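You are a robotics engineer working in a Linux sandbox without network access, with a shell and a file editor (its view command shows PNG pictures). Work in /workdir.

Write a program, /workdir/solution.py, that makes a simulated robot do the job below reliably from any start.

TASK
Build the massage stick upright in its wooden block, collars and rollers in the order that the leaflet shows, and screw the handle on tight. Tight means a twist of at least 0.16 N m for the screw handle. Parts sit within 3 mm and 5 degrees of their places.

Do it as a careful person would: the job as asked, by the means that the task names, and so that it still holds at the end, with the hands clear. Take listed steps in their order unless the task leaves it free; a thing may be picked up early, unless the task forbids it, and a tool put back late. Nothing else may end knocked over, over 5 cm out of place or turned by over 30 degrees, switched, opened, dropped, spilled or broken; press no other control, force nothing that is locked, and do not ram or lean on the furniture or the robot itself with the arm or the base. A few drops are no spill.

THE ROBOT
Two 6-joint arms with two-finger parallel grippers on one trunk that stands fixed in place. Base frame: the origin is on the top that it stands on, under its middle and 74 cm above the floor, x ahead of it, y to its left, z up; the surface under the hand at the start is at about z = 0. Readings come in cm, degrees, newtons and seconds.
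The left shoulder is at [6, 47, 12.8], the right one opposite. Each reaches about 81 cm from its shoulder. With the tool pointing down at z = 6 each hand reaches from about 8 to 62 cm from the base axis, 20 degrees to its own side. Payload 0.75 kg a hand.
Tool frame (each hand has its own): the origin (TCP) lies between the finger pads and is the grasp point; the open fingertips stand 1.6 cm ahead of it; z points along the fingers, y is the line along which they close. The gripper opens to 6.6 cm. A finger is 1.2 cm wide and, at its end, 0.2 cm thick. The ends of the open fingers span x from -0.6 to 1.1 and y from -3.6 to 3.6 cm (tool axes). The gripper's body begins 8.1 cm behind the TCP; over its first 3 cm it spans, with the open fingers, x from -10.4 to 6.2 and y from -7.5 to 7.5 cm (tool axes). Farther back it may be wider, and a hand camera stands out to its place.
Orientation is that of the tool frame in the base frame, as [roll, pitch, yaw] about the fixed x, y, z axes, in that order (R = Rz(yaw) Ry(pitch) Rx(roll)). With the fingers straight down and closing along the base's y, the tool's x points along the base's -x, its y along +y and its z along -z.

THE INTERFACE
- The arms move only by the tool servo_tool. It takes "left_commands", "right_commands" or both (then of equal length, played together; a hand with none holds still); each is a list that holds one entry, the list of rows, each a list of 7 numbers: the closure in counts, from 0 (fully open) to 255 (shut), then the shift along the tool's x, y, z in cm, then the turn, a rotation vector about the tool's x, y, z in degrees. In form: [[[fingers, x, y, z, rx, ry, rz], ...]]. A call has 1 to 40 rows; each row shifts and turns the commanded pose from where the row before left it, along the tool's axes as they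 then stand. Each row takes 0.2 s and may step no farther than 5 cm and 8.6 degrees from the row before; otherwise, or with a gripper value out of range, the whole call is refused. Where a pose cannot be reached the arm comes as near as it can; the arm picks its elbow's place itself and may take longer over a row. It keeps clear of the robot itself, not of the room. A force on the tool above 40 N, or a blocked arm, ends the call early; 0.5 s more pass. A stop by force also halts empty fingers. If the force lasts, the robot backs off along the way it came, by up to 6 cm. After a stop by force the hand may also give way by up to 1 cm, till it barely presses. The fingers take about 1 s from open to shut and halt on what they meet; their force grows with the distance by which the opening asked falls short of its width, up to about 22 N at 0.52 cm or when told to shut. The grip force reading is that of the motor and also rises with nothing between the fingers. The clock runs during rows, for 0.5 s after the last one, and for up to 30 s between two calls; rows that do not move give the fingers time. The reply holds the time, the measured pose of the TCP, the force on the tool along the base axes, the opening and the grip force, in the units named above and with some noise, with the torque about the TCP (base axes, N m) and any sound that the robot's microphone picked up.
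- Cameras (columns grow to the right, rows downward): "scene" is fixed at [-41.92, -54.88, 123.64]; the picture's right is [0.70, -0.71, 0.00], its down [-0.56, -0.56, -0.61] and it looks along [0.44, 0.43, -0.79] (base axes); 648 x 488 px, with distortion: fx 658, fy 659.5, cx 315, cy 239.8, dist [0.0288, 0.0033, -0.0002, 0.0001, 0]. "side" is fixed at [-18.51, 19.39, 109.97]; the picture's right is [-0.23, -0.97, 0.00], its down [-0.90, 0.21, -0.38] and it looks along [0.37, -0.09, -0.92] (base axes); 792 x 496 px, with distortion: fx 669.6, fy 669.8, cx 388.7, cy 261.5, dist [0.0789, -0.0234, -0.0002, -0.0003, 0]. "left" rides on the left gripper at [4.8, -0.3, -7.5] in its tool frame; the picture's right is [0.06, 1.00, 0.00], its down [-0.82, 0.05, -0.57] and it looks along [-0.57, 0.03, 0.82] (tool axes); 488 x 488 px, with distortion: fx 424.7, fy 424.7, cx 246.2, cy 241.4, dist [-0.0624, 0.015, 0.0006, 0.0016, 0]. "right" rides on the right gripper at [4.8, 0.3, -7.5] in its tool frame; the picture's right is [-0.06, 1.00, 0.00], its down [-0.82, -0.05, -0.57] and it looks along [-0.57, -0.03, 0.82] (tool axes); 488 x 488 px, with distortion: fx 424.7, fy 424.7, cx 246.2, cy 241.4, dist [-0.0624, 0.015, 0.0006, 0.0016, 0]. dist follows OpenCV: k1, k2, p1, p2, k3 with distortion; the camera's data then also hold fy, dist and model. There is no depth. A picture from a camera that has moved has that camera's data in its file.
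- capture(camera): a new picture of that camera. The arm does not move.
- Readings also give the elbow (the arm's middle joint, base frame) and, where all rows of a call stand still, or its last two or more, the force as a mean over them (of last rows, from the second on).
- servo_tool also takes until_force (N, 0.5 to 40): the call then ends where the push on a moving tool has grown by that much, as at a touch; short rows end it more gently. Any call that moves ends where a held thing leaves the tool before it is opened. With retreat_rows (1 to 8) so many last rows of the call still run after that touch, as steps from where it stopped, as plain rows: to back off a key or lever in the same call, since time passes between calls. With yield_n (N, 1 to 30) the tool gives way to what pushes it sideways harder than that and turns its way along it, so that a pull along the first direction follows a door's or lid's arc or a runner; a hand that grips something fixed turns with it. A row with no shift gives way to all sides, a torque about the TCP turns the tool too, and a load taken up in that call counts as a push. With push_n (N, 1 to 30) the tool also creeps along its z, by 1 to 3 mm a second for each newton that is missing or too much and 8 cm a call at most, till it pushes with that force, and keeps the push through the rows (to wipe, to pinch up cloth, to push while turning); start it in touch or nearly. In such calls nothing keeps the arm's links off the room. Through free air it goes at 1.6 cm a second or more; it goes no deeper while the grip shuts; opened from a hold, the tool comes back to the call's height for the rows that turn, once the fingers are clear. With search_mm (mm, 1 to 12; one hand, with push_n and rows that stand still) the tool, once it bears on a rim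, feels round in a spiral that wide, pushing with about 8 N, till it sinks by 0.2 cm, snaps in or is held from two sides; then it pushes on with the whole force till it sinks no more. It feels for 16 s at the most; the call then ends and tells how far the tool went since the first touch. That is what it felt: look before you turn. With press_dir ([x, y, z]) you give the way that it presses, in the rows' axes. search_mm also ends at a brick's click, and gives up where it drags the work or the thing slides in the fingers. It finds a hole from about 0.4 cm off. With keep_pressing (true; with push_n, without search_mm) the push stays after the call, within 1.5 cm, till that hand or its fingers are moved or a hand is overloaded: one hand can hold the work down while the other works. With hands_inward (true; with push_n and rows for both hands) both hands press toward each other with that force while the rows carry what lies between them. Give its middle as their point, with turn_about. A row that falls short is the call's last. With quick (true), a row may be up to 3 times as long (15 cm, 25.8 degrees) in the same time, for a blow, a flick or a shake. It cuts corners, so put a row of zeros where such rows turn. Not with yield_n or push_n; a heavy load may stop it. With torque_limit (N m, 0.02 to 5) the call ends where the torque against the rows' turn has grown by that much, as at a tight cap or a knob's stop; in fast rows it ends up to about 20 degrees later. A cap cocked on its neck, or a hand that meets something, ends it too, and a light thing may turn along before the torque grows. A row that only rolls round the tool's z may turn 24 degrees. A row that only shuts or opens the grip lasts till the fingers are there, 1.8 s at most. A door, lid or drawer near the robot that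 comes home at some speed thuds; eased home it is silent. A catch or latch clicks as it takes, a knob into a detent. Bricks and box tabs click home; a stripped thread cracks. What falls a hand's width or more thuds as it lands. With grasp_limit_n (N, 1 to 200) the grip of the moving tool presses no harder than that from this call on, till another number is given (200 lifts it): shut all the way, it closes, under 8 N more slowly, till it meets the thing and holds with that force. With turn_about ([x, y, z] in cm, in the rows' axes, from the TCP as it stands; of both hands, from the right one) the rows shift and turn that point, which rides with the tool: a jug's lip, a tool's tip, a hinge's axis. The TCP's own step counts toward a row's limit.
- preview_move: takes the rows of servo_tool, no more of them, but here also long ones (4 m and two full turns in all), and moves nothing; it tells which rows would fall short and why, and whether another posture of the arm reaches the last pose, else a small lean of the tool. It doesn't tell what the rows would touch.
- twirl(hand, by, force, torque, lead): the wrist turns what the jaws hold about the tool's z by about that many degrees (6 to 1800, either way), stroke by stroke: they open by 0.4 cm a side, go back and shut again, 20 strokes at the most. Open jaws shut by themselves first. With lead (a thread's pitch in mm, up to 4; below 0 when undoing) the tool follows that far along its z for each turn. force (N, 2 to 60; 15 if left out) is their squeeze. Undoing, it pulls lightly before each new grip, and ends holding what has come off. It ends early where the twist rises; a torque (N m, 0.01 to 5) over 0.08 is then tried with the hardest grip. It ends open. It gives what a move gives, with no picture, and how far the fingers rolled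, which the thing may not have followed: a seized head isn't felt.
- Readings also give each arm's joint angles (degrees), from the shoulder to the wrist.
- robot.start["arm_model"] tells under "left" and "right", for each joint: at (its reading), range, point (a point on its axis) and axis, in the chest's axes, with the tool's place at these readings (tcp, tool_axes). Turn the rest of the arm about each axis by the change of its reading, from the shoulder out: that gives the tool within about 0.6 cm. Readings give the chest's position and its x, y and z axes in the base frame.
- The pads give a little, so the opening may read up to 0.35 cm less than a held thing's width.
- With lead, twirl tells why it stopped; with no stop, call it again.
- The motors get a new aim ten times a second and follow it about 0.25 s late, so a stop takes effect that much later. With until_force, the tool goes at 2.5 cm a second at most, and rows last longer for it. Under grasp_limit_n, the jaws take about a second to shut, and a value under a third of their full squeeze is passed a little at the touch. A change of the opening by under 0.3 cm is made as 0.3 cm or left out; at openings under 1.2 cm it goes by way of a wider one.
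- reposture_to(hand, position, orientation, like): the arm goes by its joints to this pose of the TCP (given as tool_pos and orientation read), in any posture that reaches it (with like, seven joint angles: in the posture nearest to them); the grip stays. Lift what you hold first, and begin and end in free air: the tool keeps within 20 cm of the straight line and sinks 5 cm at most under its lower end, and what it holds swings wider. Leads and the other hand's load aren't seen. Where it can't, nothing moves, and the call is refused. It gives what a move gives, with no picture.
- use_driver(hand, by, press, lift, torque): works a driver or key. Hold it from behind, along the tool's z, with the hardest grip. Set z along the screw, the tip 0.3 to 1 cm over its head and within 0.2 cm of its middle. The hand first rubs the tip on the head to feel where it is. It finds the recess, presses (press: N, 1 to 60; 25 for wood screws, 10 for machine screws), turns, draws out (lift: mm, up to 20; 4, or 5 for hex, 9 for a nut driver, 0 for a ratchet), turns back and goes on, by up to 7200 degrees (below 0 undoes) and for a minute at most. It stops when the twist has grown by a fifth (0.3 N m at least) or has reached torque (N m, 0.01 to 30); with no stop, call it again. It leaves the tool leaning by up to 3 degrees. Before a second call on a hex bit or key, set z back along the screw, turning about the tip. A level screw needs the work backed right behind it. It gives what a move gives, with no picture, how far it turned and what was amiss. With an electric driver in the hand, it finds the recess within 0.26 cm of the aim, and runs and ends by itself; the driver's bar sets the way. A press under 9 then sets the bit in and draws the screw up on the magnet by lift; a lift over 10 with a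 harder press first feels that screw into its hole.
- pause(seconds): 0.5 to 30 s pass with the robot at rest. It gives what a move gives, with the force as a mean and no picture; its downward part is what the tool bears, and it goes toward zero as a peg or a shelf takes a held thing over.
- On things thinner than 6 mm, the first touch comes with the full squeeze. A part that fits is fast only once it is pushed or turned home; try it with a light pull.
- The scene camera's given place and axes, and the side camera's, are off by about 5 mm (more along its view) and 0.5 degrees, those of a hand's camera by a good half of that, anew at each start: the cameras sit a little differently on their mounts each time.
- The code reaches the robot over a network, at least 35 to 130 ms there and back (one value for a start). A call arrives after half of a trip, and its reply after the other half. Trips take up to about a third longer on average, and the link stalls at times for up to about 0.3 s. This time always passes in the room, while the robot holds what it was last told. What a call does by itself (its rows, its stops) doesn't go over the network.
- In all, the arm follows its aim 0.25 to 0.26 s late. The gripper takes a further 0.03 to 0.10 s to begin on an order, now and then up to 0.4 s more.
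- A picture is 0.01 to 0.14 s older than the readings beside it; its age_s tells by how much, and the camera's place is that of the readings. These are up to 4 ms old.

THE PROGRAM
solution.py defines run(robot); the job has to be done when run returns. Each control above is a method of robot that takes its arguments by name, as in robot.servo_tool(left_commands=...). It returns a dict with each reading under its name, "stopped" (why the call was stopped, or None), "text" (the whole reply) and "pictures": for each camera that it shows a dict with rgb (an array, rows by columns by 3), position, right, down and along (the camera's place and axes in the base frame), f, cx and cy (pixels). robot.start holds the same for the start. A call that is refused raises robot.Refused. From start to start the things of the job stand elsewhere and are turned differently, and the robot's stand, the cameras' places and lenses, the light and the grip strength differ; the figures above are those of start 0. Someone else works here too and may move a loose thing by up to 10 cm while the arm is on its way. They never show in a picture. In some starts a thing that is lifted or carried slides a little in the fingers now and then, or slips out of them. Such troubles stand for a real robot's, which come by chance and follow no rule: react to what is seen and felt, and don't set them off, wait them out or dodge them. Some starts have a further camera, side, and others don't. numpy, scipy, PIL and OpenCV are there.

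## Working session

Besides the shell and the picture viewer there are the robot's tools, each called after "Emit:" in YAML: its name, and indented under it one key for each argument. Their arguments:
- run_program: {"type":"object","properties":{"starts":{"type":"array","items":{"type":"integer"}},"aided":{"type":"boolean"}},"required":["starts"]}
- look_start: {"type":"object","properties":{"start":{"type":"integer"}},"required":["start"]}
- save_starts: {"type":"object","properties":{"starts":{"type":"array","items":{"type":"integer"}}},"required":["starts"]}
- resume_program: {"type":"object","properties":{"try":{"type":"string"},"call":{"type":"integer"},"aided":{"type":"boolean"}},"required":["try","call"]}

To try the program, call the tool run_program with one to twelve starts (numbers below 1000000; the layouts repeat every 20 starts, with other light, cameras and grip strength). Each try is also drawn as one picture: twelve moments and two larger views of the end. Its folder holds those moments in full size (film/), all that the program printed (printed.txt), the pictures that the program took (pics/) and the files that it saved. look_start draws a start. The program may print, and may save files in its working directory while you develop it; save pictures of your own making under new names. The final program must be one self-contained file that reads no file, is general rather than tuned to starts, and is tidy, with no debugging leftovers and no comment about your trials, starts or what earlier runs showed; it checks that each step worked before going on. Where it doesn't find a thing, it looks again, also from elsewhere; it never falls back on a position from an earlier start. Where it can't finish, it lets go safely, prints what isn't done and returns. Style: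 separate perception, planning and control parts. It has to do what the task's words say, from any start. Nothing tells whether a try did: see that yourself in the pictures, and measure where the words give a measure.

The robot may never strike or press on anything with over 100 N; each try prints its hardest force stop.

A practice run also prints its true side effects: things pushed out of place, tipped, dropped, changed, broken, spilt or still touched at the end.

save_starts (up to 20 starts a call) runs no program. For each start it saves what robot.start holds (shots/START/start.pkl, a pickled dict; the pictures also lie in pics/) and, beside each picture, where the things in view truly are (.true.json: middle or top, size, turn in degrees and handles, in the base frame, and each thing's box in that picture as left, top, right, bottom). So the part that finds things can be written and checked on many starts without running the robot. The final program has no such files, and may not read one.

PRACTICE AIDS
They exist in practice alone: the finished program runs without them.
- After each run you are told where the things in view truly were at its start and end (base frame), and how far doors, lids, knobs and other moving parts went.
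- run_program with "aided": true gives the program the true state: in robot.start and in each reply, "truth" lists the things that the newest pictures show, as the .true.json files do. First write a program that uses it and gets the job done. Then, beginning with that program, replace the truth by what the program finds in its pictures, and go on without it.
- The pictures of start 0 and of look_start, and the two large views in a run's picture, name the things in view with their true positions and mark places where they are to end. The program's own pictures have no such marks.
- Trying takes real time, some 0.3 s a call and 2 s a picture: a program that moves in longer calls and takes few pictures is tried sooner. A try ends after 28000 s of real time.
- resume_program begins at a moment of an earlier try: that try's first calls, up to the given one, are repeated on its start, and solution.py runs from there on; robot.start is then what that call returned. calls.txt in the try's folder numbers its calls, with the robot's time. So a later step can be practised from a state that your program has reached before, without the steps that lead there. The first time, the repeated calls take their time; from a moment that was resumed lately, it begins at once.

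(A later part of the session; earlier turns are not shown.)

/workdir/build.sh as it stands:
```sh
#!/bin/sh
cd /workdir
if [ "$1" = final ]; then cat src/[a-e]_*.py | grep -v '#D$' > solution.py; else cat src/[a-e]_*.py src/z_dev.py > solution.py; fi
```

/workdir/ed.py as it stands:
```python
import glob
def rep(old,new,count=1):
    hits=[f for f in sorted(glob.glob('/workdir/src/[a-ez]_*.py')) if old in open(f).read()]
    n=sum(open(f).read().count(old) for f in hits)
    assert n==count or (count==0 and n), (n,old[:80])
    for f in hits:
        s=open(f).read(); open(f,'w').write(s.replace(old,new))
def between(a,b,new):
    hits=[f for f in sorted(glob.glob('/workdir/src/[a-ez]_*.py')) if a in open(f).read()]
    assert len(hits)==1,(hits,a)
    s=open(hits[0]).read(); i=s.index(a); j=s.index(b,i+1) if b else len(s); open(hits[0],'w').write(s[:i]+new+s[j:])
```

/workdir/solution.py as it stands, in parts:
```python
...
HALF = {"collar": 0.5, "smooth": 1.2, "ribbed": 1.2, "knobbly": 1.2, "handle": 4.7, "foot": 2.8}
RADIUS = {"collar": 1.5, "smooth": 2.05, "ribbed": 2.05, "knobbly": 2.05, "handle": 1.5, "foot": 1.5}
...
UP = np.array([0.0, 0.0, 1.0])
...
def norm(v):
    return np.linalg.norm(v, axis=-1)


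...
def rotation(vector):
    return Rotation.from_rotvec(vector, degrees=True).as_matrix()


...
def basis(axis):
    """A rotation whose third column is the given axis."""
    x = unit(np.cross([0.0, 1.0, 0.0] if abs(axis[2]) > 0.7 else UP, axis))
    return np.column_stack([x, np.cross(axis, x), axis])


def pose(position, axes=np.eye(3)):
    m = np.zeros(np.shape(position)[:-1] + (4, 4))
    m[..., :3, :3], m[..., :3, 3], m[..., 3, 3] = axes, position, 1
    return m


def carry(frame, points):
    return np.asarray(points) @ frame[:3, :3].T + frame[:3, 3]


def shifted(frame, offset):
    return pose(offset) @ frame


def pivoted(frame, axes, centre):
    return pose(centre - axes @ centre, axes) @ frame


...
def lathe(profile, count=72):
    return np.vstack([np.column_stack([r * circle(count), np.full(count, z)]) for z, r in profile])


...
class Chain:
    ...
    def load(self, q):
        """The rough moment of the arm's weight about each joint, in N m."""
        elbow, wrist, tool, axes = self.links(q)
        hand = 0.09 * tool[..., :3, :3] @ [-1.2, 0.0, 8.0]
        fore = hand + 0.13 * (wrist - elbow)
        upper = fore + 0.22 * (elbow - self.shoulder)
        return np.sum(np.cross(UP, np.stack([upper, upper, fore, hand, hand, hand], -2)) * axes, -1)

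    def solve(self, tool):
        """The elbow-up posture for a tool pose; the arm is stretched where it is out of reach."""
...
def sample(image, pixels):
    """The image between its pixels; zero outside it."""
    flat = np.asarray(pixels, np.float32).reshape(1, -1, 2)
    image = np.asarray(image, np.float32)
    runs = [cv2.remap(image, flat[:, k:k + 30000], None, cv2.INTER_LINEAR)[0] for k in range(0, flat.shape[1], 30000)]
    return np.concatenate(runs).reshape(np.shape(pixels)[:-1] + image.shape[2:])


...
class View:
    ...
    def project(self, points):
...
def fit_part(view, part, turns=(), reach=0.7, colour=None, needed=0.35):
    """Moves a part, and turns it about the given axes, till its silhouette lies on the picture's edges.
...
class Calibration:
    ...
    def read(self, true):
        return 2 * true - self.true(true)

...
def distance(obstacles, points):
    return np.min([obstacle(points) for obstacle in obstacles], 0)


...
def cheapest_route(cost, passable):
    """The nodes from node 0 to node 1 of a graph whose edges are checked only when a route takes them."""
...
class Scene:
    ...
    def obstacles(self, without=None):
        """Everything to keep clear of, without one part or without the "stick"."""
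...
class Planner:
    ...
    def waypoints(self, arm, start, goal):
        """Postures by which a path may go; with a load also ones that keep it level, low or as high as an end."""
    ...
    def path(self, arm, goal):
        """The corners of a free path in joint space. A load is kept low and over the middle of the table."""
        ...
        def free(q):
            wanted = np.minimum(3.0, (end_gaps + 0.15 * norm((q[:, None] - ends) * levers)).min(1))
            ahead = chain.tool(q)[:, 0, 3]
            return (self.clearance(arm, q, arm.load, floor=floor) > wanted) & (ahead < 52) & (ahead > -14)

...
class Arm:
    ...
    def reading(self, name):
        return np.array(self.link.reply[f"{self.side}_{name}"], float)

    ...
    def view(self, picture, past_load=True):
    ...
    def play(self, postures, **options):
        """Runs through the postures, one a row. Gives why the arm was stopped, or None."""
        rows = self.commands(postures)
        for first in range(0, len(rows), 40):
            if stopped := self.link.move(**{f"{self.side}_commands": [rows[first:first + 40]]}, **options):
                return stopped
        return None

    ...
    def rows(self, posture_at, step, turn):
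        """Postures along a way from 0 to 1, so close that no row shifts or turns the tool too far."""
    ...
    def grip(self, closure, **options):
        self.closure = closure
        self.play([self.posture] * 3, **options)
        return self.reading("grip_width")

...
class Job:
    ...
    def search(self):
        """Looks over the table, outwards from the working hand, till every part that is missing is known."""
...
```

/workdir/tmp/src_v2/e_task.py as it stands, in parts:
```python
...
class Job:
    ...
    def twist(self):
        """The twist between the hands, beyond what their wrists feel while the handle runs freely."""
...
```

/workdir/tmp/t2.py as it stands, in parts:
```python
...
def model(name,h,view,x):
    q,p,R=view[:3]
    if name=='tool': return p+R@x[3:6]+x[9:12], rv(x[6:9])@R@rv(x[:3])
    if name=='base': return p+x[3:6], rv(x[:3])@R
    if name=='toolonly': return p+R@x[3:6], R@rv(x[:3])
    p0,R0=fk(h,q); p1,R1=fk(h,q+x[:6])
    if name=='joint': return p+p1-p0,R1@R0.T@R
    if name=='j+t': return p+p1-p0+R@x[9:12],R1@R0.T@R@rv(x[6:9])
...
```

```bash
cd /workdir && cat src/c_planning.py; cat src/z_dev.py
```

```text
# ======================================================================================
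# Planning
# ======================================================================================

# Balls (x, y, z, radius) in the tool frame: one finger from its inner face, and the rest of the hand.
FINGER_BALLS = np.array([(0.5, 0.15, 0.9, 0.55), (0.3, 0.4, -0.6, 0.9), (0.1, 0.8, -2.4, 1.4), (0, 1.1, -4.6, 2.0)])
HAND_BALLS = np.array([(-8.9, 0, -11.6, 3.0), (-5.5, 0, -12.5, 2.2), (4.9, 0, -8, 1.6), (-1, 0, -12, 3.2),
                       (-0.7, 0, -16, 3.5), (0, 0, -20, 4.5)] + [(-0.5, y, -8.3, 2.2) for y in (-5.5, -2, 2, 5.5)])
APPROACH, RETREAT, CARRYING_HEIGHT = 9.0, 7.0, 8.5
# The handle in the frame of the hand that turns it.
TURNING_GRIP = Part("handle", PAD + hand_axes(0, 60)[2], hand_axes(0, 60)[2])


def from_segment(points, a, b):
    along = np.clip(np.sum((points - a) * (b - a), -1) / np.maximum(norm(b - a) ** 2, 1e-9), 0, 1)
    return norm(points - a - along[..., None] * (b - a))


def capsule(a, b, radius):
    return lambda points: from_segment(points, np.asarray(a, float), np.asarray(b, float)) - radius


def outside(gaps):
    return norm(np.maximum(gaps, 0)) + np.minimum(gaps.max(-1), 0)


def drum(centre, radius, top):
    return lambda points: outside(np.stack([norm((points - centre) * FLAT) - radius, points[..., 2] - top], -1))


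def box(frame, half):
    return lambda points: outside(np.abs((points - frame[:3, 3]) @ frame[:3, :3]) - half)


def easel(place):
    facing = about(2, place[2])
    middle, top = page_points(place, [(0, PAGE_HEIGHT / 2), (0, PAGE_HEIGHT)])
    return [box(pose(middle, facing @ about(1, -PAGE_LEAN)), (0.6, PAGE_WIDTH / 2, PAGE_HEIGHT / 2)),
            box(pose(place * FLAT - EASEL_DEPTH / 2 * facing[:, 0], facing), (EASEL_DEPTH / 2, PAGE_WIDTH / 2, 0.6)),
            box(pose(top * FLAT - 2 * facing[:, 0], facing), (3.0, PAGE_WIDTH / 2, top[2]))]


def distance(obstacles, points):
    return np.min([obstacle(points) for obstacle in obstacles], 0)


def opening(kind):
    return 2 * RADIUS[kind] + 2.0


def backed(tool, length):
    return tool @ pose([0.0, 0.0, -length])


def cheapest_route(cost, passable):
    """The nodes from node 0 to node 1 of a graph whose edges are checked only when a route takes them."""
    while True:
        before = dijkstra(cost, indices=0, return_predecessors=True)[1]
        if before[1] < 0:
            raise NoWay("there is no free way for the arm")
        route = [1]
        while route[0]:
            route.insert(0, before[route[0]])
        blocked = [(a, b) for a, b in zip(route, route[1:]) if not passable(a, b)]
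        if not blocked:
            return route
        for a, b in blocked:
            cost[a, b] = cost[b, a] = 0


class Scene:
    """What is known of the things on the table."""

    def __init__(self, shoulders):
        self.fixtures = [drum(np.zeros(3), 4.8, 6.0), capsule((0, 0, 6), (0, 0, 9), 3.6),
                         capsule((0, 0, 8), (-15, 0, 55), 2.4), capsule((-11, -5, 66), (-11, 5, 66), 8.0)]
        for shoulder in shoulders:
            self.fixtures += [drum(shoulder, 10.6, 0.8), drum(shoulder, 6.3, 9.0), drum(shoulder, 5.0, 16.0),
                              box(pose(shoulder * FLAT - [14, 0, 0]), (6.5, 5.5, 6.5))]
        self.bases = [lathe([(0, 4.8), (5, 4.8), (9, 3.6)], 16)]
        self.bases += [shoulder * FLAT + lathe(profile, 16) for shoulder in shoulders
                       for profile in ([(0, 10.6), (0.8, 10.6)], [(0, 6.3), (9, 6.3), (16, 5)])]
        self.parts, self.stack = [], []
        self.foot = self.plate = self.stud = self.leaflet = None
        self.mapped = False

    @property
    def rod_axis(self):
        return unit(self.stud - self.foot.centre)

    @property
    def stack_top(self):
        return STACK_FOOT + sum(2 * HALF[kind] for kind in self.stack)

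    def loose(self, kind):
        return [part for part in self.parts if part.kind == kind]

    def contradicts(self, part):
        return any(other.kind != part.kind or abs(other.axis @ part.axis) < 0.7
                   for other in self.parts if norm(other.centre - part.centre) < 2.0)

    def on_rod(self, height):
        return self.stud + (height - STUD_TOP) * self.rod_axis

    def move_stud(self, stud):
        """The rod can lean a little in its block; beyond that the block has to stand elsewhere."""
        lean = (stud - self.foot.centre) * FLAT
        shift = unit(lean) * max(norm(lean) - 0.7, 0)
        self.stud, self.foot, self.plate = stud, self.foot.moved(pose(shift)), shifted(self.plate, shift)

    def stick(self):
        return [capsule(self.foot.centre, self.on_rod(STUD_TOP - 0.6), 1.0),
                capsule(self.foot.centre, self.on_rod(self.stack_top - 1.2), 2.3)]

    def obstacles(self, without=None):
        """Everything to keep clear of, without one part or without the "stick"."""
        found = list(self.fixtures)
        for part in self.parts:
            if not isinstance(without, Part) or norm(part.centre - without.centre) > 1.5:
                reach = max(HALF[part.kind] - 1.2, 0) * part.axis
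                found.append(drum(part.centre, RADIUS[part.kind], part.centre[2] + part.rest) if part.upright
                             else capsule(part.centre - reach, part.centre + reach, 2.2))
        if self.foot is not None:
            found += [box(self.plate, (PLATE_HALF, PLATE_HALF, PLATE_TOP)),
                      drum(self.foot.centre, SOCKET_RADIUS, SOCKET_TOP)] + (self.stick() if without != "stick" else [])
        return found + (easel(self.leaflet) if self.leaflet is not None else [])

    def screen(self, view):
        """The view without the robot's bases, the stick and the leaflet."""
        heights = (PLATE_TOP, SOCKET_TOP, STACK_FOOT, self.stack_top, STUD_TOP)
        stick = [np.vstack([self.on_rod(z) + lathe([(0, radius)], 12) for z in ends])
                 for radius, *ends in zip((SOCKET_RADIUS, 1.9, 2.3, 1.1), heights, heights[1:])]
        page = page_points(self.leaflet, grid((-PAGE_WIDTH / 2, PAGE_WIDTH / 2), (0, PAGE_HEIGHT)))
        return view.without(self.bases + stick + [page])

    def shows(self, view, spots):
        """For each spot of the table, whether the view shows all round it."""
        return sample(self.screen(view).clear, view.project(spots[:, None] + lathe([(0, 1.5), (0, 5)], 8))).min(1) > 0.5

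    def take_in(self, view):
        """Drops the parts in whose place the view shows bare wood, and adds those that it shows."""
        def gone(part):
            return share([view], "wood", part.centre + lathe([(0, 1.0)], 8)).mean() > 0.54

        self.parts = [part for part in self.parts if not gone(part)]
        seen = find_parts(self.screen(view))
        for part in sorted(seen, key=lambda part: part.quality):
            level = PLATE_TOP * (np.abs(carry(np.linalg.inv(self.plate), part.centre)[:2]).max() < PLATE_HALF)
            part = Part(part.kind, view.on_level(unit(part.centre - view.position), level + part.rest),
                        part.axis, part.quality)
            rivals = [other for other in self.parts if norm(other.centre - part.centre) < 2.8]
            if distance(self.fixtures, part.centre + 1.5 * UP) > 0 and all(r.quality < part.quality + 0.15 for r in rivals):
                self.parts = [other for other in self.parts if other not in rivals] + [part]
        return seen


class Planner:
    """Chooses postures and paths for an arm. An arm has a chain, a calibration, a posture and a load."""

    def __init__(self, scene, arms):
        self.scene, self.arms = scene, arms
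        self.random = np.random.default_rng(0)

    @staticmethod
    def balls(arm, q, load, width=OPEN):
        """The centres and radii of balls that cover the hand, its load and the arm, for each posture."""
        local = [HAND_BALLS] + [(FINGER_BALLS + [0, width / 2, 0, 0]) * [1, side, 1, 1] for side in (-1, 1)]
        if load is not None:
            reach = max(HALF[load.kind] - 1.2, 0)
            local += [[np.r_[load.centre + t * load.axis, RADIUS[load.kind] + 0.3] for t in np.linspace(-reach, reach, 4)]]
        local = np.vstack(local)
        elbow, wrist, tool, _ = arm.chain.links(q)
        links = [elbow + t * (wrist - elbow) for t in (0, 0.17, 0.34, 0.5, 0.67, 0.84)]
        links += [elbow + t * (arm.chain.shoulder - elbow) for t in (0.17, 0.34, 0.5)]
        hand = local[:, :3] @ np.swapaxes(tool[:, :3, :3], 1, 2) + tool[:, None, :3, 3]
        return np.hstack([hand, np.stack(links, 1)]), np.r_[local[:, 3], 6, 4.5, 4, 3.5, 3.5, 3.5, 6, 5, 4]

    def surroundings(self, arm, without=None):
        other = self.other(arm)
        centres, radii = self.balls(other, other.posture[None], other.load)
        return self.scene.obstacles(without) + [lambda points: (norm(points[..., None, :] - centres[0]) - radii).min(-1)]

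    def other(self, arm):
        return self.arms[1 - self.arms.index(arm)]

    def clearance(self, arm, q, load=None, without=None, floor=-np.inf):
        """The least gap between the arm and anything else, for each posture."""
        part = without if isinstance(without, Part) else load
        centres, radii = self.balls(arm, q, load, opening(part.kind) if part else OPEN)
        gaps = distance(self.surroundings(arm, without), centres) - radii
        heights = centres[..., 2] - radii
        table = np.minimum(heights[:, :len(HAND_BALLS)].min(1), heights[:, :-3].min(1) - floor)
        elbow, wrist = centres[:, -9], centres[:, 5]
        upper_arm = from_segment(centres[:, :-9], arm.chain.shoulder, elbow[:, None]) - radii[:-9] - 2.5
        forearm = 2 * (from_segment(centres[:, 0], elbow, wrist) - 5.8)
        return np.min([gaps.min(1), table, upper_arm.min(1), forearm], 0)

    def ranked(self, arm, options, load=None, without=None, least=0.4, spare=4.0):
        """Of the options (lists of tool poses), those the arm can take up, as (merit, option), the best first."""
        fit = []
        for option in options:
            q = np.array([arm.chain.solve(tool) for tool in option])
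            slack = arm.chain.slack(arm.calibration.read(q))
            if slack > spare and np.abs(np.diff(q, axis=0)).max(initial=0) < 100:
                gap = self.clearance(arm, q, load, without).min()
                if gap > least:
                    effort = np.abs(q[0] - arm.posture).max() / 400 + np.abs(q[:, 3]).max() / 300
                    fit.append((1.5 * np.sqrt(min(gap, 4.0)) + min(slack, 24) / 12 - effort, option))
        return best_first(fit)

    def waypoints(self, arm, start, goal):
        """Postures by which a path may go; with a load also ones that keep it level, low or as high as an end."""
        chain = arm.chain
        ends = chain.tool(np.array([start, goal]))
        between = start + self.random.random((200, 1)) * (goal - start)
        between += self.random.normal(size=between.shape) * [22, 22, 25, 15, 18, 25]
        tools = [shifted(end, rise * UP) for end in ends for rise in (4, 9, 16, 26)]
        low, high = sorted(ends, key=lambda end: end[2, 3])
        for tool in chain.tool(between[:150]) if arm.load else ():
            axes = about(2, heading(tool[:3, 1]) - heading(low[:3, 1])) @ low[:3, :3]
            tools += [pose(tool[:3, 3] * FLAT + height * UP, axes) for height in (CARRYING_HEIGHT, high[2, 3])]
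        return np.vstack([between] + [np.r_[q[0], -25, 100, q[3:]] for q in (start, goal)] + list(map(chain.solve, tools)))

    def path(self, arm, goal):
        """The corners of a free path in joint space. A load is kept low and over the middle of the table."""
        chain, ends = arm.chain, np.array([arm.posture, goal])
        floor = 0.0 if self.scene.mapped else STUD_TOP
        levers = np.radians([40, 45, 35, 15, 18, 6])
        end_gaps = self.clearance(arm, ends, arm.load, floor=floor) - 0.3

        def free(q):
            wanted = np.minimum(3.0, (end_gaps + 0.15 * norm((q[:, None] - ends) * levers)).min(1))
            ahead = chain.tool(q)[:, 0, 3]
            return (self.clearance(arm, q, arm.load, floor=floor) > wanted) & (ahead < 52) & (ahead > -14)

        nodes = self.waypoints(arm, *ends)
        nodes = np.vstack([ends, nodes[free(nodes) & [chain.slack(q) > 8 for q in nodes]]])
        length = norm((nodes[:, None] - nodes) * levers) + 3.0
        x, _, z = chain.tool(nodes)[:, :3, 3].T
        hazard = 1 + 0.045 * bool(arm.load) * np.maximum(z - CARRYING_HEIGHT, 1) * np.maximum(np.abs(x - 21), 6)
        cost = length * (hazard[:, None] + hazard)
        return nodes[cheapest_route(cost, lambda a, b: free(np.linspace(nodes[a], nodes[b], int(length[a, b] / 1.5))).all())]

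    def lookouts(self, arm, point, length, dips, azimuths=range(0, 360, 10)):
        """Tool poses from which the hand's camera has the point in plain sight, the best first."""
        obstacles, options = self.surroundings(arm), []
        for dip, azimuth in grid(dips, azimuths):
            axes = about(2, azimuth - 90) @ about(0, -90 - dip)
            eye = point - length * axes[:, 2]
            if distance(obstacles, np.linspace(eye, point - 5 * axes[:, 2], 14)).min() > 0.5:
                cameras = [pose(eye, axes @ about(2, roll)) for roll in (0, 180)]
                options += [[camera @ np.linalg.inv(arm.calibration.mount)] for camera in cameras]
        return [option[0] for _, option in self.ranked(arm, options, arm.load, least=3.0)]

    def search_spots(self):
        """Spots that cover as much of the table as the hands can reach."""
        spots = grid(range(-9, 58, 6), range(-60, 61, 6), [1]) + self.random.uniform(-3, 3, 3) * FLAT
        reach = np.min([norm((spots - arm.chain.shoulder) * FLAT) for arm in self.arms], 0)
        return spots[(distance(self.scene.obstacles(), spots) > 0) & (reach < 64)]

    def grasps(self, arm, part, for_mounting=True):
        """Ways to take a part, as (merit, pose). For mounting, the camera gets to look down its axis."""
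        handle = part.kind == "handle"
        if part.upright:
            azimuths, tilts, leans, places = range(0, 360, 10), [60] if handle else [36, 26], [0], [-1]
        else:
            azimuths = heading(part.axis) + grid((0, 180), (0, -9, 9)).sum(1)
            tilts, leans, places = [-30], range(-24, 25, 12), [-1]
        if not for_mounting:
            tilts, leans, places = [60] if handle and part.upright else range(-45, 46, 15), {*leans, -12, 12}, [-1, -2.7, 2.7]
        tips, options = np.vstack([finger[:2] for finger in fingers(opening(part.kind))]), []
        for azimuth, tilt, lean, place in grid(azimuths, tilts, leans, places if handle else [0]):
            axes = rotation(lean * towards(azimuth)) @ hand_axes(azimuth, tilt)
            tool = pose(part.centre + place * part.axis - axes @ PAD, axes)
            low = carry(tool, tips)[:, 2].min() - (part.centre[2] - part.rest)
            tool = backed(tool, max(0.3 - low, 0) / -axes[2, 2])
            options.append([backed(tool, APPROACH), backed(tool, 3.0), shifted(tool, 5 * UP), tool])
        return best_first((merit - 8 * abs(tool[:3, 1] @ part.axis) - 4 * abs(tool[2, 1]), tool) for merit, (*_, tool)
                          in self.ranked(arm, options, without=part, least=0.4 if for_mounting else 0.1))

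    def over_rod(self, load, azimuth, height):
        """The tool pose that holds the load in line with the rod, its mouth at that height."""
        ahead = unit(UP - load.axis[2] * load.axis)
        axes = swing(UP, self.scene.rod_axis) @ about(2, azimuth) @ [ahead, np.cross(load.axis, ahead), load.axis]
        return pose(self.scene.on_rod(height) - axes @ load.mouth, axes)

    def turning(self, azimuth):
        """The tool pose in which the handle on the rod is turned."""
        return self.over_rod(TURNING_GRIP, azimuth, STUD_TOP - 0.8)

    def above_stud(self, arm, azimuth):
        """The tool pose in which the camera looks straight down the rod, past any load."""
        axes = hand_axes(azimuth, 55)
        return pose(self.scene.stud + 14.5 * UP - axes @ arm.calibration.mount[:3, 3], axes)

    def mountings(self, arm, load):
        """Azimuths from which the load can go on the rod, as (merit, azimuth); the handle needs room to turn."""
        tilt, leeway = (60, 14) if load.kind == "handle" else (30, 48)
        if load.axis @ hand_axes(0, tilt)[2] < np.cos(np.radians(leeway)) or norm(load.centre - PAD) > 2.5:
            return []
        options = []
        for azimuth in heading(self.scene.stud - arm.chain.shoulder) + np.arange(-90, 91, 5):
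            turns = (0, 20, 40) if load.kind == "handle" else (0,)
            options.append([self.above_stud(arm, azimuth), self.over_rod(load, azimuth, STUD_TOP + 3)]
                           + [backed(self.over_rod(load, azimuth, STUD_TOP - 2), RETREAT)]
                           + [self.over_rod(load, azimuth - turn, STUD_TOP - 2) for turn in turns])
        return [(merit, heading(option[0][:3, 2])) for merit, option in self.ranked(arm, options, load, "stick", 1.5)]

    def fetchings(self, parts):
        """The ways to bring one of the parts straight to the rod, as (merit, arm, part, grasp)."""
        found = []
        for arm, part in itertools.product(self.arms, parts):
            best = {}
            for merit, grasp in self.grasps(arm, part):
                load = gripped(part, grasp)
                slant = tuple(load.axis.round(1))
                if slant not in best:
                    best[slant] = self.mountings(arm, load)[:1]
                found += [(merit + 0.5 * ease - 4 * (1 - part.quality), arm, part, grasp) for ease, _ in best[slant]]
        return best_first(found)

    def set_downs(self, arm, load):
        """Tool poses that lay the load on the table, as flat as the hand can, where it is easy to fetch."""
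        def hanging(tilt):
            return load.moved(pose(np.zeros(3), hand_axes(0, tilt)))

        lying = load.kind == "handle"
        tilt = (min if lying else max)(range(-44, 37, 2), key=lambda tilt: abs(hanging(tilt).axis[2]))
        low = min(surface(hanging(tilt))[:, 2].min(), (FINGER[:2] @ hand_axes(0, tilt)[2]).min() - 0.2)
        level = pose(-hanging(tilt).centre * FLAT - low * UP, hand_axes(0, tilt))
        spots = grid(np.arange(8, 38, 3), np.arange(-30, 31, 3), [0])
        room = np.minimum(distance(self.scene.obstacles(), spots), 9) - 0.04 * norm(spots - [24, 0, 0])
        for spot in spots[np.argsort(-room)[:40:2]]:
            tools = [pose(spot, about(2, turn)) @ level for turn in range(0, 360, 30)]
            for _, (_, tool) in self.ranked(arm, [[shifted(tool, 6 * UP), tool] for tool in tools], load, least=1.5):
                if any(way[0] > 6 for way in self.fetchings([load.moved(tool).settled()])):
                    yield tool

    def stroke(self, arm, load, azimuth):
        """The widest range of azimuths round the given one through which the hand can turn the handle."""
        def end(step):
            reached = azimuth
            while abs(reached - azimuth) < 100 and self.ranked(
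                    arm, [[self.over_rod(load, a, STUD_TOP - 1) for a in (reached, reached + 2 * step)]],
                    without="stick", least=2.0):
                reached += step
            return reached

        first, last = end(4), end(-4)
        spare = max(first - last - 100, 0) / 2
        return first - spare, last + spare

    def holds(self, arm):
        """Ways to hold the rod's own handle from the side, each as a pose before it and the pose at it."""
        options = []
        for azimuth, tilt in grid(range(0, 360, 10), (-75, -62)):
            tool = backed(pose(self.scene.foot.centre - 0.4 * UP, hand_axes(azimuth, tilt)), 0.2)
            options.append([backed(tool, RETREAT), tool])
        return [option for _, option in self.ranked(arm, options, without="stick", least=0.3)]


def as_load(part, tool):
    """The part in the tool's frame; a ring's axis is taken to point to the camera's side."""
    load = part.moved(np.linalg.inv(tool))
    if load.kind != "handle" and load.axis @ [1, 0, -1] < 0:
        load.axis = -load.axis
    return load


def gripped(part, tool):
    """The load as the closing fingers square it up."""
    load = as_load(part, tool)
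    return Part(load.kind, load.centre * [1, 0, 1], unit(load.axis * [1, 0, 1]))


import pickle as _pickle, time as _time, os as _os
np.set_printoptions(suppress=True, linewidth=200, precision=2, legacy='1.25')
_S = {'n': 0, 'truth': {}, 'views': [], 'robot': None, 'out': '.'}
def log(*a):
    s = ' '.join([f"[{_S['n']}]"] + [f"{x.kind}{x.centre}{x.axis}q{x.quality:.2f}" if isinstance(x, Part) else f'{x:.2f}' if isinstance(x, (float, np.floating)) else str(x) for x in a])
    if _S.get('file'): _S['file'].write(s + '\n'); _S['file'].flush()
    if not _S.get('file') or (str(a[0]).strip()[:3].isupper() and a[0] != 'ON' and 'thud' not in s): print(s[:200], flush=True)
def truth_of(name):
    return [(t.get('centre'), t.get('yaw'), t.get('tilt')) for t in _S['truth'] if name in t['name']]
def truth_error(part):
    ts = truth_of(part.kind)
    if not ts: return ''
    t = min(ts, key=lambda t: norm(part.centre - t[0])); return f"err{part.centre - t[0]} tilt {t[2]}"
def check_scene(scene):
    for p in scene.parts: log('  part', p)
    log('  foot', scene.foot, heading(scene.plate[:3, 0]))
def _flush():
    for n, v in _S['views']:
        im = v.rgb[:, :, ::-1].copy(); im[v.clear == 0] //= 2; im[v.clear == 0, 0] += 30
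        for e, m in v.dbg:
            for pts, c in ((m, (0, 255, 0)), (e, (0, 0, 255))):
                for p in np.round(pts).astype(int):
                    if 0 <= p[0] < im.shape[1] and 0 <= p[1] < im.shape[0]: im[p[1], p[0]] = c
        if v.dbg or not _os.path.exists(f"{_S['out']}/v{n}.png"): cv2.imwrite(f"{_S['out']}/v{n}.png", im)
    _S['views'] = []
def seen_view(v):
    if len(_S['views']) > 20: _flush()
    n = _S['ids'].get(id(v.rgb), 0); _S['views'].append((n, v)); j = _S.get('job')
    if _S.get('vf') and j and hasattr(j, 'scene'):
        a = min(j.arms, key=lambda a: norm(a.tool[:3, 3] - v.tool[:3, 3])); L = a.load; sc = j.scene
        _pickle.dump((n, v.frame, v.wood, np.packbits(v.clear), v.tool, dict(stud=sc.stud, foot=sc.foot and sc.foot.centre, stack=list(sc.stack), leaflet=sc.leaflet, plate=sc.plate,
            parts=[(p.kind, p.centre, p.axis, p.quality) for p in sc.parts], errors=[b.calibration.errors for b in j.arms],
            load=L and (L.kind, L.centre, L.axis), width=float(a.reading('grip_width')), closure=a.closure, truth=_S['truth'])), _S['vf']); _S['vf'].flush()
class _Rec:
    def __init__(s, robot):
        s.r = robot; s.start = robot.start; s.Refused = robot.Refused; s.f = open('rec.pkl', 'wb') if _S['out'] == '.' else None; _S['ids'] = {}
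        if s.f: _pickle.dump(s.start, s.f); _S['file'] = open('log.txt', 'w'); _S['vf'] = open('views.pkl', 'wb')
    def __getattr__(s, name):
        def call(**kw):
            o = getattr(s.r, name)(**kw); _S['n'] += 1
            if s.f: _pickle.dump((name, kw, o), s.f); s.f.flush()
            if o.get('truth'): _S['truth'] = o['truth']
            for p in (o.get('pictures') or {}).values(): _S['ids'][id(p['rgb'])] = _S['n']
            t = o.get('text', '')
            if o.get('stopped'): log('STOPPED', o['stopped'])
            for line in t.split('\n'):
                if name != 'preview_move' and ('heard' in line or 'short by' in line or 'as near as' in line): log('TEXT', line[:230])
            return o
        return call
_init = Job.__init__
def _init2(s, r): _S['job'] = s; _init(s, r)
Job.__init__ = _init2
def _scenario(name):
    rnd = np.random.default_rng(_START)
    def attempt(j, f, n=8):
        for _ in range(n):
            try: return f()
            except Setback as e:
                log('SETBACK', e)
                with suppress(Setback): j.free_hands()
        raise Setback('dev: gave up')
    def drop(j):
        a = j.arm; az = j.planner.mountings(a, a.load)[0][1]; c = j.planner.path(a, a.chain.solve(j.planner.above_stud(a, az)))
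        P = [q for x, y in zip(c, c[1:]) for q in a.rows(lambda t: x + t * (y - x), 3.0, 7.5)]; P += P[-1:] * 2
        lo = next(i for i, q in enumerate(P) if a.chain.tool(q)[2, 3] > 12); k = int(rnd.uniform(lo - 2, len(P) - 3))
        rows = a.commands(P[:k + 3])
        for r in rows[k:]: r[0] = 0
        if len(rows) > 40: a.link.move(**{a.side + '_commands': [rows[:-40]]})
        a.link.move(**{a.side + '_commands': [rows[-40:]]}); kind = a.load.kind; a.load = None; a.grip(0)
        j.arms[0].link.robot.pause(seconds=6); a.picture(); T = truth_of(kind if kind != 'handle' else 'screw'); log('DROPPED', kind, a.tool[:3, 3], T)
        if sum(t[0][2] > -5 for t in T) < j.order.count(kind): del j.order[len(j.scene.stack)]; log('LOST', kind); return True
    def mess(j):
        j.survey()
        while j.missing:
            k = len(j.scene.stack); attempt(j, j.take_next)
            if drop(j): continue
            try:
                if j.missing == ['handle']: attempt(j, lambda: (j.take_next(), j.line_up())); log('HANDLE lined up'); break
                j.step = j.thread
                while len(j.scene.stack) == k: attempt(j, lambda: j.step())
            except Setback:
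                log('GAVE UP', j.order[k]); del j.order[k]; j.withdraw()
    def lay(j):
        a = j.arm; t = next(j.planner.set_downs(a, a.load)); p = t[:3, 3] * FLAT + 3.6 * UP
        t = j.planner.ranked(a, [[pose(p + 5 * UP, hand_axes(z, -46)), pose(p, hand_axes(z, -46))] for z in range(0, 360, 20)], a.load)[0][1]
        j.travel(a, t[0]); a.settle(t[1], .4); kind = a.load.kind; j.release(a); a.picture(); log('LAID', kind, truth_of(kind))
    def rings(j):
        j.survey(); j.order = ['knobbly', 'smooth', 'ribbed', 'collar', 'smooth', 'knobbly', 'ribbed', 'collar', 'handle']
        for k in range(4):
            for how in name:
                attempt(j, j.take_next); (drop if how == 'd' else lay)(j)
            j.step = j.thread
            while len(j.scene.stack) == k: attempt(j, lambda: j.step())
    def handle(j):
        j.survey(); j.order = ['handle'] + j.order[:-1]
        for tilt in (10, -15, -43):
            attempt(j, j.take_next); attempt(j, j.line_up); j.free_hands(); j.put_down(j.arm)
            p = j.scene.loose('handle')[0]; ax = hand_axes(heading(p.axis), tilt); g = pose(p.centre - p.axis - ax @ PAD, ax)
            for a in [a for a in j.arms if j.planner.ranked(a, [[backed(g, 9), g]], without=p)][:1]:
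                j.pick(a, p, g); log('SWUNG', a.load); a.load = TURNING_GRIP.moved(np.eye(4))
                attempt(j, lambda: (j.take_next(), j.line_up())); j.free_hands(); j.put_down(j.arm)
            attempt(j, j.take_next); drop(j)
        attempt(j, j.take_next)
    Job.build = {'h': handle, 'm': mess}.get(name, rings)
try: _START = int(_os.getcwd().split('start')[-1])
except ValueError: _START = int(_os.environ.get('START', -1))
if _START >= 1000: _scenario({1: 'h', 2: 'm', 3: 'l'}[_START // 1000])
_run = run
def run(robot):
    t = _time.time(); c = _time.process_time()
    try: _run(_Rec(robot))
    finally: _flush(); log('END real', _time.time() - t, 'cpu', _time.process_time() - c)
```

```bash
cd /workdir && ls runs | tail -20 && for s in 50 51 52 53 54 55; do echo == $s; grep twist runs/025_start$s/log.txt | tail -28 | cut -c1-75 | awk '$0 ~ /\] [1-8] /' ; done; free -g; df -h /workdir | tail -1; nproc
```

```text
021_start2015
021_start2016
022_start40
022_start43
022_start45
022_start49
022_start57
023_start41
023_start42
023_start44
023_start46
023_start47
023_start48
024_start47
025_start50
025_start51
025_start52
025_start53
025_start54
025_start55
== 50
[694]       twist [-0.31 -0.2 ] [-0.43 -0.26] 8 0 [(array([-0.9,  0. , -1.6
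[695]       twist [0.32 0.2 ] [0.21 0.14] 8 1 [(array([-1.2, -0.4,  1.2]), 
[696]       twist [0.37 0.24] [0.26 0.18] 8 2 [(array([-0.8,  1.6,  0. ]), 
[697]       twist [0.38 0.21] [0.27 0.15] 8 3 [(array([ 0.6, -0.8,  1.2]), 
[698]       twist [0.33 0.19] [0.22 0.13] 7 4 [(array([0.1, 1.8, 0.2]), 2.8
[699]       twist [0.3 0.2] [0.18 0.14] 8 5 [(array([-0.4, -1. ,  0.3]), 2.
[700]       twist [0.3  0.15] [0.18 0.09] 7 6 [(array([-0.3,  1.8,  1.1]), 
[701]       twist [0.35 0.13] [0.23 0.07] 6 7 [(array([0.6, 1.3, 0.4]), 2.8
[702]       twist [0.4 0.2] [0.28 0.14] 8 8 [(array([0.2, 2.2, 0.4]), 2.87,
[703]       twist [0.44 0.34] [0.32 0.28] 8 9 [(array([-0.5, -1.6, -1.5]), 
[704]       twist [0.19 0.1 ] [0.07 0.04] 7 10 [(array([-0.7, -0.8, -2.4]),
[705]       twist [0.2 0.1] [0.08 0.04] 6 11 [(array([-1.4, -1.7, -3. ]), 2
[706]       twist [0.23 0.15] [0.11 0.09] 5 12 [(array([-0.8, -1.9, -3.3]),
[707]       twist [0.32 0.24] [0.2  0.18] 8 13 [(array([ 0. , -1. , -1.3]),
[713]       twist [0.11 0.02] [-0.01 -0.04] 7 14 [(array([-1.4, -1.1,  2.6]
[714]       twist [0.23 0.15] [0.11 0.09] 6 15 [(array([-1.1, -1.3, -0.4]),
[715]       twist [0.19 0.11] [0.07 0.05] 5 16 [(array([-1.6, -0.5, -1.2]),
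[716]       twist [0.28 0.18] [0.16 0.12] 4 17 [(array([-1.6, -0.9, -1. ]),
[717]       twist [0.34 0.23] [0.22 0.17] 8 18 [(array([-1.4, -2.3, -2.8]),
[718]       twist [0.42 0.29] [0.3  0.23] 8 19 [(array([-1.1, -2.5, -0.9]),
[719]       twist [0.41 0.25] [0.29 0.19] 8 20 [(array([-0.3, -2.5, -1.5]),
[720]       twist [0.35 0.19] [0.23 0.13] 7 21 [(array([-1.5, -1.6, -1.5]),
[721]       twist [0.5 0.3] [0.38 0.24] 8 22 [(array([ 0. , -2.3,  1. ]), 2
[722]       twist [0.56 0.4 ] [0.44 0.34] 8 23 [(array([-0.2, -3.3,  0.2]),
== 51
[643]       twist [0.25 0.17] [0.19 0.16] 8 1 [(array([0.3, 1.9, 0.2]), 2.7
[648]       twist [0.31 0.24] [0.25 0.23] 8 2 [(array([1.2, 1.8, 3. ]), 2.7
[649]       twist [0.31 0.31] [0.25 0.3 ] 8 3 [(array([0.7, 3.2, 2.6]), 2.7
[650]       twist [0.4  0.21] [0.34 0.2 ] 8 4 [(array([0.4, 0.8, 0.8]), 2.7
[651]       twist [0.35 0.18] [0.29 0.17] 8 5 [(array([ 2.2, -0.4, -0.1]), 
[652]       twist [0.39 0.25] [0.33 0.24] 8 6 [(array([ 0.9, -0.4,  1.3]), 
[653]       twist [0.49 0.26] [0.43 0.25] 8 7 [(array([ 2.3, -0.6,  0.5]), 
[654]       twist [0.41 0.28] [0.35 0.27] 8 8 [(array([ 1.8, -0.1, -0.3]), 
== 52
[567]       twist [-0.27 -0.12] [-0.33 -0.18] 8 0 [(array([-0.7, -1.6, -0.5
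[568]       twist [0.29 0.2 ] [0.23 0.15] 8 1 [(array([0.7, 0.7, 1.3]), 2.8
[569]       twist [0.35 0.26] [0.29 0.21] 8 2 [(array([0.9, 0.8, 2.3]), 2.8
[570]       twist [0.31 0.18] [0.25 0.13] 7 3 [(array([0.1, 2.6, 1.6]), 2.8
[571]       twist [0.36 0.22] [0.3  0.17] 8 4 [(array([1.3, 1.9, 0.7]), 2.8
[577]       twist [0.45 0.33] [0.39 0.28] 8 5 [(array([1.2, 2.1, 1.1]), 2.8
[578]       twist [0.46 0.32] [0.4  0.27] 8 6 [(array([0.5, 0.7, 2.6]), 2.8
[579]       twist [0.51 0.44] [0.45 0.39] 8 7 [(array([ 1.3, -0.8,  2.1]), 
[580]       twist [0.52 0.48] [0.46 0.43] 8 8 [(array([ 1. , -2.4, -0.7]), 
== 53
[531]       twist [0.35 0.21] [0.26 0.17] 8 1 [(array([-3.3,  2.7, -7.5]), 
[537]       twist [0.27 0.17] [0.18 0.13] 7 2 [(array([-1.4,  1.3, -0.9]), 
[538]       twist [0.33 0.22] [0.24 0.18] 8 3 [(array([-1.1,  0.7, -1.3]), 
[539]       twist [0.34 0.19] [0.25 0.15] 8 4 [(array([-1.8,  1.3,  0.3]), 
[540]       twist [ 0.1  -0.04] [ 0.01 -0.08] 7 5 [(array([-1. ,  0.4, -0.4
[541]       twist [0.32 0.13] [0.23 0.09] 6 6 [(array([-1.9,  1.3, -0.4]), 
[542]       twist [0.4  0.16] [0.31 0.12] 5 7 [(array([-1.3,  1.4,  0.3]), 
[543]       twist [0.37 0.19] [0.27 0.15] 8 8 [(array([-1.9,  1.8,  0.3]), 
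[544]       twist [0.45 0.21] [0.35 0.17] 8 9 [(array([-1.2,  0.9, -0.3]), 
[545]       twist [0.44 0.29] [0.34 0.25] 8 10 [(array([-0.9,  1.3, -0.1]),
[546]       twist [0.42 0.31] [0.32 0.27] 8 11 [(array([-0.5,  1.8,  0.2]),
== 54
[545]       twist [-0.21 -0.13] [-0.29 -0.19] 8 0 [(array([-1.3, -0.2, -1.1
[546]       twist [0.34 0.26] [0.27 0.21] 8 1 [(array([ 0.3, -3.2,  0.8]), 
[547]       twist [0.16 0.09] [0.08 0.04] 7 2 [(array([ 0.1, -2.6,  0.7]), 
[548]       twist [0.25 0.22] [0.17 0.16] 8 3 [(array([-0.5, -2.6,  0.4]), 
[549]       twist [0.32 0.26] [0.24 0.2 ] 8 4 [(array([-0.6, -1.6, -0.5]), 
[550]       twist [0.33 0.35] [0.25 0.29] 8 5 [(array([-0.1, -3.4,  0.3]), 
[551]       twist [0.33 0.24] [0.25 0.18] 8 6 [(array([-1.2, -1. , -0.5]), 
[552]       twist [0.34 0.27] [0.26 0.21] 8 7 [(array([-0.5, -2.4,  0.7]), 
[553]       twist [0.4  0.31] [0.32 0.25] 8 8 [(array([-0.7, -2.4, -0.4]), 
== 55
[594]       twist [-0.29 -0.05] [-0.36 -0.11] 8 0 [(array([ 0. , -2.2,  0.1
[595]       twist [0.34 0.18] [0.27 0.12] 7 1 [(array([-2. ,  1.1,  0.7]), 
[596]       twist [0.33 0.28] [0.26 0.22] 8 2 [(array([-0.5, -0.3,  0. ]), 
[597]       twist [0.4 0.3] [0.33 0.24] 8 3 [(array([-0.8, -1.4, -0.1]), 2.
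[598]       twist [0.39 0.35] [0.32 0.29] 8 4 [(array([-0.2, -2.1, -1. ]), 
[599]       twist [0.47 0.38] [0.4  0.32] 8 5 [(array([-0.4, -1.1, -0.3]), 
[600]       twist [0.49 0.39] [0.42 0.33] 8 6 [(array([-0.7, -2.8, -0.4]), 
[601]       twist [0.49 0.45] [0.42 0.39] 8 7 [(array([-0.1, -2.5,  0.4]), 
[602]       twist [0.41 0.36] [0.34 0.3 ] 8 8 [(array([ 0.1, -2.5,  0. ]), 
               total        used        free      shared  buff/cache   available
Mem:               3           0           3           0           0           3
Swap:              0           0           0
/dev/vda        252G  4.2G   77G   6% /
2
```

```bash
cd /workdir && cp -r src tmp/src_v5 && cat > tmp/e1.py <<'EOF'
import sys; sys.path.insert(0,'/workdir')
from ed import rep, between
rep('''    @property
    def tight(self):
        lasting = max((np.mean(self.felt[k:k + 3], 0).min() for k in range(len(self.felt) - 2)), default=0)
        return lasting > (self.LASTING if len(self.felt) >= self.STEPS else self.LIMIT)
''','''    @property
    def lasting(self):
        return max((np.mean(self.felt[k:k + 3], 0).min() for k in range(len(self.felt) - 2)), default=0)

    @property
    def tight(self):
        return self.lasting > (self.LASTING if len(self.felt) >= self.STEPS else self.LIMIT)
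''')
rep('''print("The stick is built and its handle is tight.")''',
    '''print(f"Built: {', '.join(job.scene.stack)}. The handle is tight, at {job.twist.lasting:.2f} N m.")''')
EOF
python3 tmp/e1.py && grep -n "\.grip(" src/[a-e]*.py && ./build.sh final && cat > tmp/unused.py <<'EOF'
import ast, sys, re
src = open('/workdir/solution.py').read(); tree = ast.parse(src)
loads = [n.id for n in ast.walk(tree) if isinstance(n, ast.Name) and isinstance(n.ctx, ast.Load)] + [n.attr for n in ast.walk(tree) if isinstance(n, ast.Attribute) and isinstance(n.ctx, ast.Load)]
for n in ast.walk(tree):
    if isinstance(n, (ast.FunctionDef, ast.ClassDef)) and n.name not in loads and n.name not in ('__init__', 'run'): print('unused def', n.name, n.lineno)
    if isinstance(n, ast.Attribute) and isinstance(n.ctx, ast.Store) and n.attr not in loads: print('unused attr', n.attr, n.lineno)
    if isinstance(n, (ast.Import, ast.ImportFrom)):
        for a in n.names:
            if (a.asname or a.name) not in loads: print('unused import', a.name)
for n in tree.body:
    if isinstance(n, ast.Assign):
        for t in ast.walk(n):
            if isinstance(t, ast.Name) and isinstance(t.ctx, ast.Store) and t.id not in loads: print('unused global', t.id)
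import builtins
glob = {t.id for n in tree.body if isinstance(n, ast.Assign) for t in ast.walk(n) if isinstance(t, ast.Name)} | {n.name for n in tree.body if isinstance(n, (ast.FunctionDef, ast.ClassDef))} | {(a.asname or a.name) for n in tree.body if isinstance(n, (ast.Import, ast.ImportFrom)) for a in n.names} | set(dir(builtins))
tops = [f for n in tree.body for f in ([n] if isinstance(n, ast.FunctionDef) else n.body if isinstance(n, ast.ClassDef) else []) if isinstance(f, ast.FunctionDef)]
for f in tops:
    st = {t.id for t in ast.walk(f) if isinstance(t, ast.Name) and isinstance(t.ctx, ast.Store)} | {a.arg for a in ast.walk(f) if isinstance(a, ast.arg)} | {g.name for g in ast.walk(f) if isinstance(g, ast.FunctionDef) and g is not f}
    ld = {t.id for t in ast.walk(f) if isinstance(t, ast.Name) and isinstance(t.ctx, ast.Load)}
    if st - ld - {'_', 'self'}: print('unused local', f.name, st - ld - {'_', 'self'})
    if ld - st - glob: print('UNDEFINED', f.name, ld - st - glob)
print(len(src.splitlines()), 'lines; longest', max(map(len, src.splitlines())))
for i, l in enumerate(src.splitlines()):
    if len(l) > 120: print(i + 1, len(l), l.strip()[:80])
    if re.search(r'(?<![\w.])log\(|truth|#D|dbg|pickle|open\(', l): print('DEBUG?', i + 1, l)
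EOF
python3 tmp/unused.py
```

```text
src/e_task.py:195:            arm.grip(SHUT)
src/e_task.py:198:            arm.grip(0)
src/e_task.py:222:        arm.grip(0)
src/e_task.py:376:            helper.grip(SHUT)
src/e_task.py:403:        self.arm.grip(closure_for(opening("handle")))
src/e_task.py:420:        arm.grip(SHUT)
src/e_task.py:481:                arm.grip(0)
unused def joints 200
UNDEFINED ask {'refusal'}
UNDEFINED run {'setback'}
1794 lines; longest 126
441 126 rims = [(z, radius + side) for side in (-0.05, 0.05) for z, radius in ((half, 0.
442 122 inner, outer = sample(view.grey, view.project(carry(pose(ring.centre, basis(ring
455 126 fits, overhang = [fit_part(view, start, basis(start.axis).T[:2]) for start in st
901 124 if distance(self.fixtures, part.centre + 1.5 * UP) > 0 and all(r.quality < part.
919 123 local += [[np.r_[load.centre + t * load.axis, RADIUS[load.kind] + 0.3] for t in 
930 121 return self.scene.obstacles(without) + [lambda points: (norm(points[..., None, :
971 123 return np.vstack([between] + [np.r_[q[0], -25, 100, q[3:]] for q in (start, goal
991 125 return nodes[cheapest_route(cost, lambda a, b: free(np.linspace(nodes[a], nodes[
1019 126 tilts, leans, places = [60] if handle and part.upright else range(-45, 46, 15), 
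1260 126 lambda t: self.chain.solve(shifted(pivoted(start, rotation(t * turn), centre), t
1635 123 """Presses the handle onto the stud. The helping hand's view and the height of t
```

```bash
cd /workdir && cat ed.py && cat > tmp/e2.py <<'EOF'
import sys; sys.path.insert(0,'/workdir')
from ed import rep, between
rep('''        self.sense, self.zero = np.array([sense, 1, 1, sense, 1, sense]), np.array([0, crook, -crook, 0, 0, 0])
        self.low, self.high = np.array(model["range"])[self.MOVING].T + self.zero
        self.low[2], self.low[4] = 12.0, 6.0

    def joints(self, readings):
        return np.array(readings)[self.MOVING] * self.sense + self.zero
''','''        self.low, self.high = np.array(model["range"])[self.MOVING].T + [0, crook, -crook, 0, 0, 0]
        self.low[2], self.low[4] = 12.0, 6.0
''')
rep('''    def grip(self, closure, **options):
        self.closure = closure
        self.play([self.posture] * 3, **options)
        return self.reading("grip_width")
''','''    def grip(self, closure):
        self.closure = closure
        self.play([self.posture] * 3)
''')
rep('''    rims = [(z, radius + side) for side in (-0.05, 0.05) for z, radius in ((half, 0.71), (half - 0.15 * np.sign(half), 0.56))]
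    inner, outer = sample(view.grey, view.project(carry(pose(ring.centre, basis(ring.axis)), lathe(rims)))).reshape(2, -1)
''','''    rims = ((half, 0.71), (half - 0.15 * np.sign(half), 0.56))
    sides = lathe([(z, radius + side) for side in (-0.05, 0.05) for z, radius in rims])
    inner, outer = sample(view.grey, view.project(carry(pose(ring.centre, basis(ring.axis)), sides))).reshape(2, -1)
''')
rep('''        fits, overhang = [fit_part(view, start, basis(start.axis).T[:2]) for start in starts], (load.centre - pad) @ load.axis
''','''        overhang = (load.centre - pad) @ load.axis
        fits = [fit_part(view, start, basis(start.axis).T[:2]) for start in starts]
''')
rep('''            if distance(self.fixtures, part.centre + 1.5 * UP) > 0 and all(r.quality < part.quality + 0.15 for r in rivals):
''','''            prevails = all(rival.quality < part.quality + 0.15 for rival in rivals)
            if prevails and distance(self.fixtures, part.centre + 1.5 * UP) > 0:
''')
rep('''            reach = max(HALF[load.kind] - 1.2, 0)
            local += [[np.r_[load.centre + t * load.axis, RADIUS[load.kind] + 0.3] for t in np.linspace(-reach, reach, 4)]]
''','''            along = max(HALF[load.kind] - 1.2, 0) * np.linspace(-1, 1, 4)
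            local += [[np.r_[load.centre + t * load.axis, RADIUS[load.kind] + 0.3] for t in along]]
''')
rep('''        return self.scene.obstacles(without) + [lambda points: (norm(points[..., None, :] - centres[0]) - radii).min(-1)]
''','''        return self.scene.obstacles(without) + [spheres(centres[0], radii)]
''')
rep('''def outside(gaps):
''','''def spheres(centres, radii):
    return lambda points: (norm(points[..., None, :] - centres) - radii).min(-1)


def outside(gaps):
''')
rep('''        return np.vstack([between] + [np.r_[q[0], -25, 100, q[3:]] for q in (start, goal)] + list(map(chain.solve, tools)))
''','''        raised = [np.r_[q[0], -25, 100, q[3:]] for q in (start, goal)]
        return np.vstack([between, raised, [chain.solve(tool) for tool in tools]])
''')
rep('''        nodes = self.waypoints(arm, *ends)
''','''        def passable(a, b):
            return free(np.linspace(nodes[a], nodes[b], int(length[a, b] / 1.5))).all()

        nodes = self.waypoints(arm, *ends)
''')
rep('''        cost = length * (hazard[:, None] + hazard)
        return nodes[cheapest_route(cost, lambda a, b: free(np.linspace(nodes[a], nodes[b], int(length[a, b] / 1.5))).all())]
''','''        return nodes[cheapest_route(length * (hazard[:, None] + hazard), passable)]
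''')
rep('''            tilts, leans, places = [60] if handle and part.upright else range(-45, 46, 15), {*leans, -12, 12}, [-1, -2.7, 2.7]
''','''            tilts = [60] if handle and part.upright else range(-45, 46, 15)
            leans, places = {*leans, -12, 12}, [-1, -2.7, 2.7]
''')
rep('''        return self.play(self.rows(
            lambda t: self.chain.solve(shifted(pivoted(start, rotation(t * turn), centre), t * drift)), 2.0, pace), **options)
''','''
        def posture_at(t):
            return self.chain.solve(shifted(pivoted(start, rotation(t * turn), centre), t * drift))

        return self.play(self.rows(posture_at, 2.0, pace), **options)
''')
rep('''"""Presses the handle onto the stud. The helping hand's view and the height of the hand must both bear that out."""''',
    '''"""Presses the handle onto the stud. The helper's view and the hand's height must both bear that out."""''')
EOF
python3 tmp/e2.py && ./build.sh final && python3 tmp/unused.py && diff -r src tmp/src_v5 | grep -c '^[<>]' && python3 -c "import solution" && sed -n '/^def calibrate/,/^# Planning/p' solution.py | tail -15
```

```text
import glob
def rep(old,new,count=1):
    hits=[f for f in sorted(glob.glob('/workdir/src/[a-ez]_*.py')) if old in open(f).read()]
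    n=sum(open(f).read().count(old) for f in hits)
    assert n==count or (count==0 and n), (n,old[:80])
    for f in hits:
        s=open(f).read(); open(f,'w').write(s.replace(old,new))
def between(a,b,new):
    hits=[f for f in sorted(glob.glob('/workdir/src/[a-ez]_*.py')) if a in open(f).read()]
    assert len(hits)==1,(hits,a)
    s=open(hits[0]).read(); i=s.index(a); j=s.index(b,i+1) if b else len(s); open(hits[0],'w').write(s[:i]+new+s[j:])
UNDEFINED ask {'refusal'}
UNDEFINED run {'setback'}
1803 lines; longest 120
62
        seen = np.r_[np.ravel((spots - mean @ spots) / noise[:, None]), stretch / 0.012]
        tamed = np.sign(seen) * 2 * np.sqrt(np.log1p(seen ** 2 / 4))
        return np.concatenate([tamed, x[:len(RINGS)]] + [c.own_misfit() for c in calibrations])

    x = np.concatenate([np.zeros(len(RINGS))] + [c.errors / c.SPREAD for c in calibrations])
    for radius in radii:
        spots = landed(x)[0]
        mean = ((norm(spots[:, None] - spots) <= radius) & (kinds[:, None] == kinds)) / noise ** 2
        mean /= mean.sum(1, keepdims=True)
        x = least_squares(misfit, x, ftol=1e-4).x
    landed(x)


# ======================================================================================
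# Planning
```

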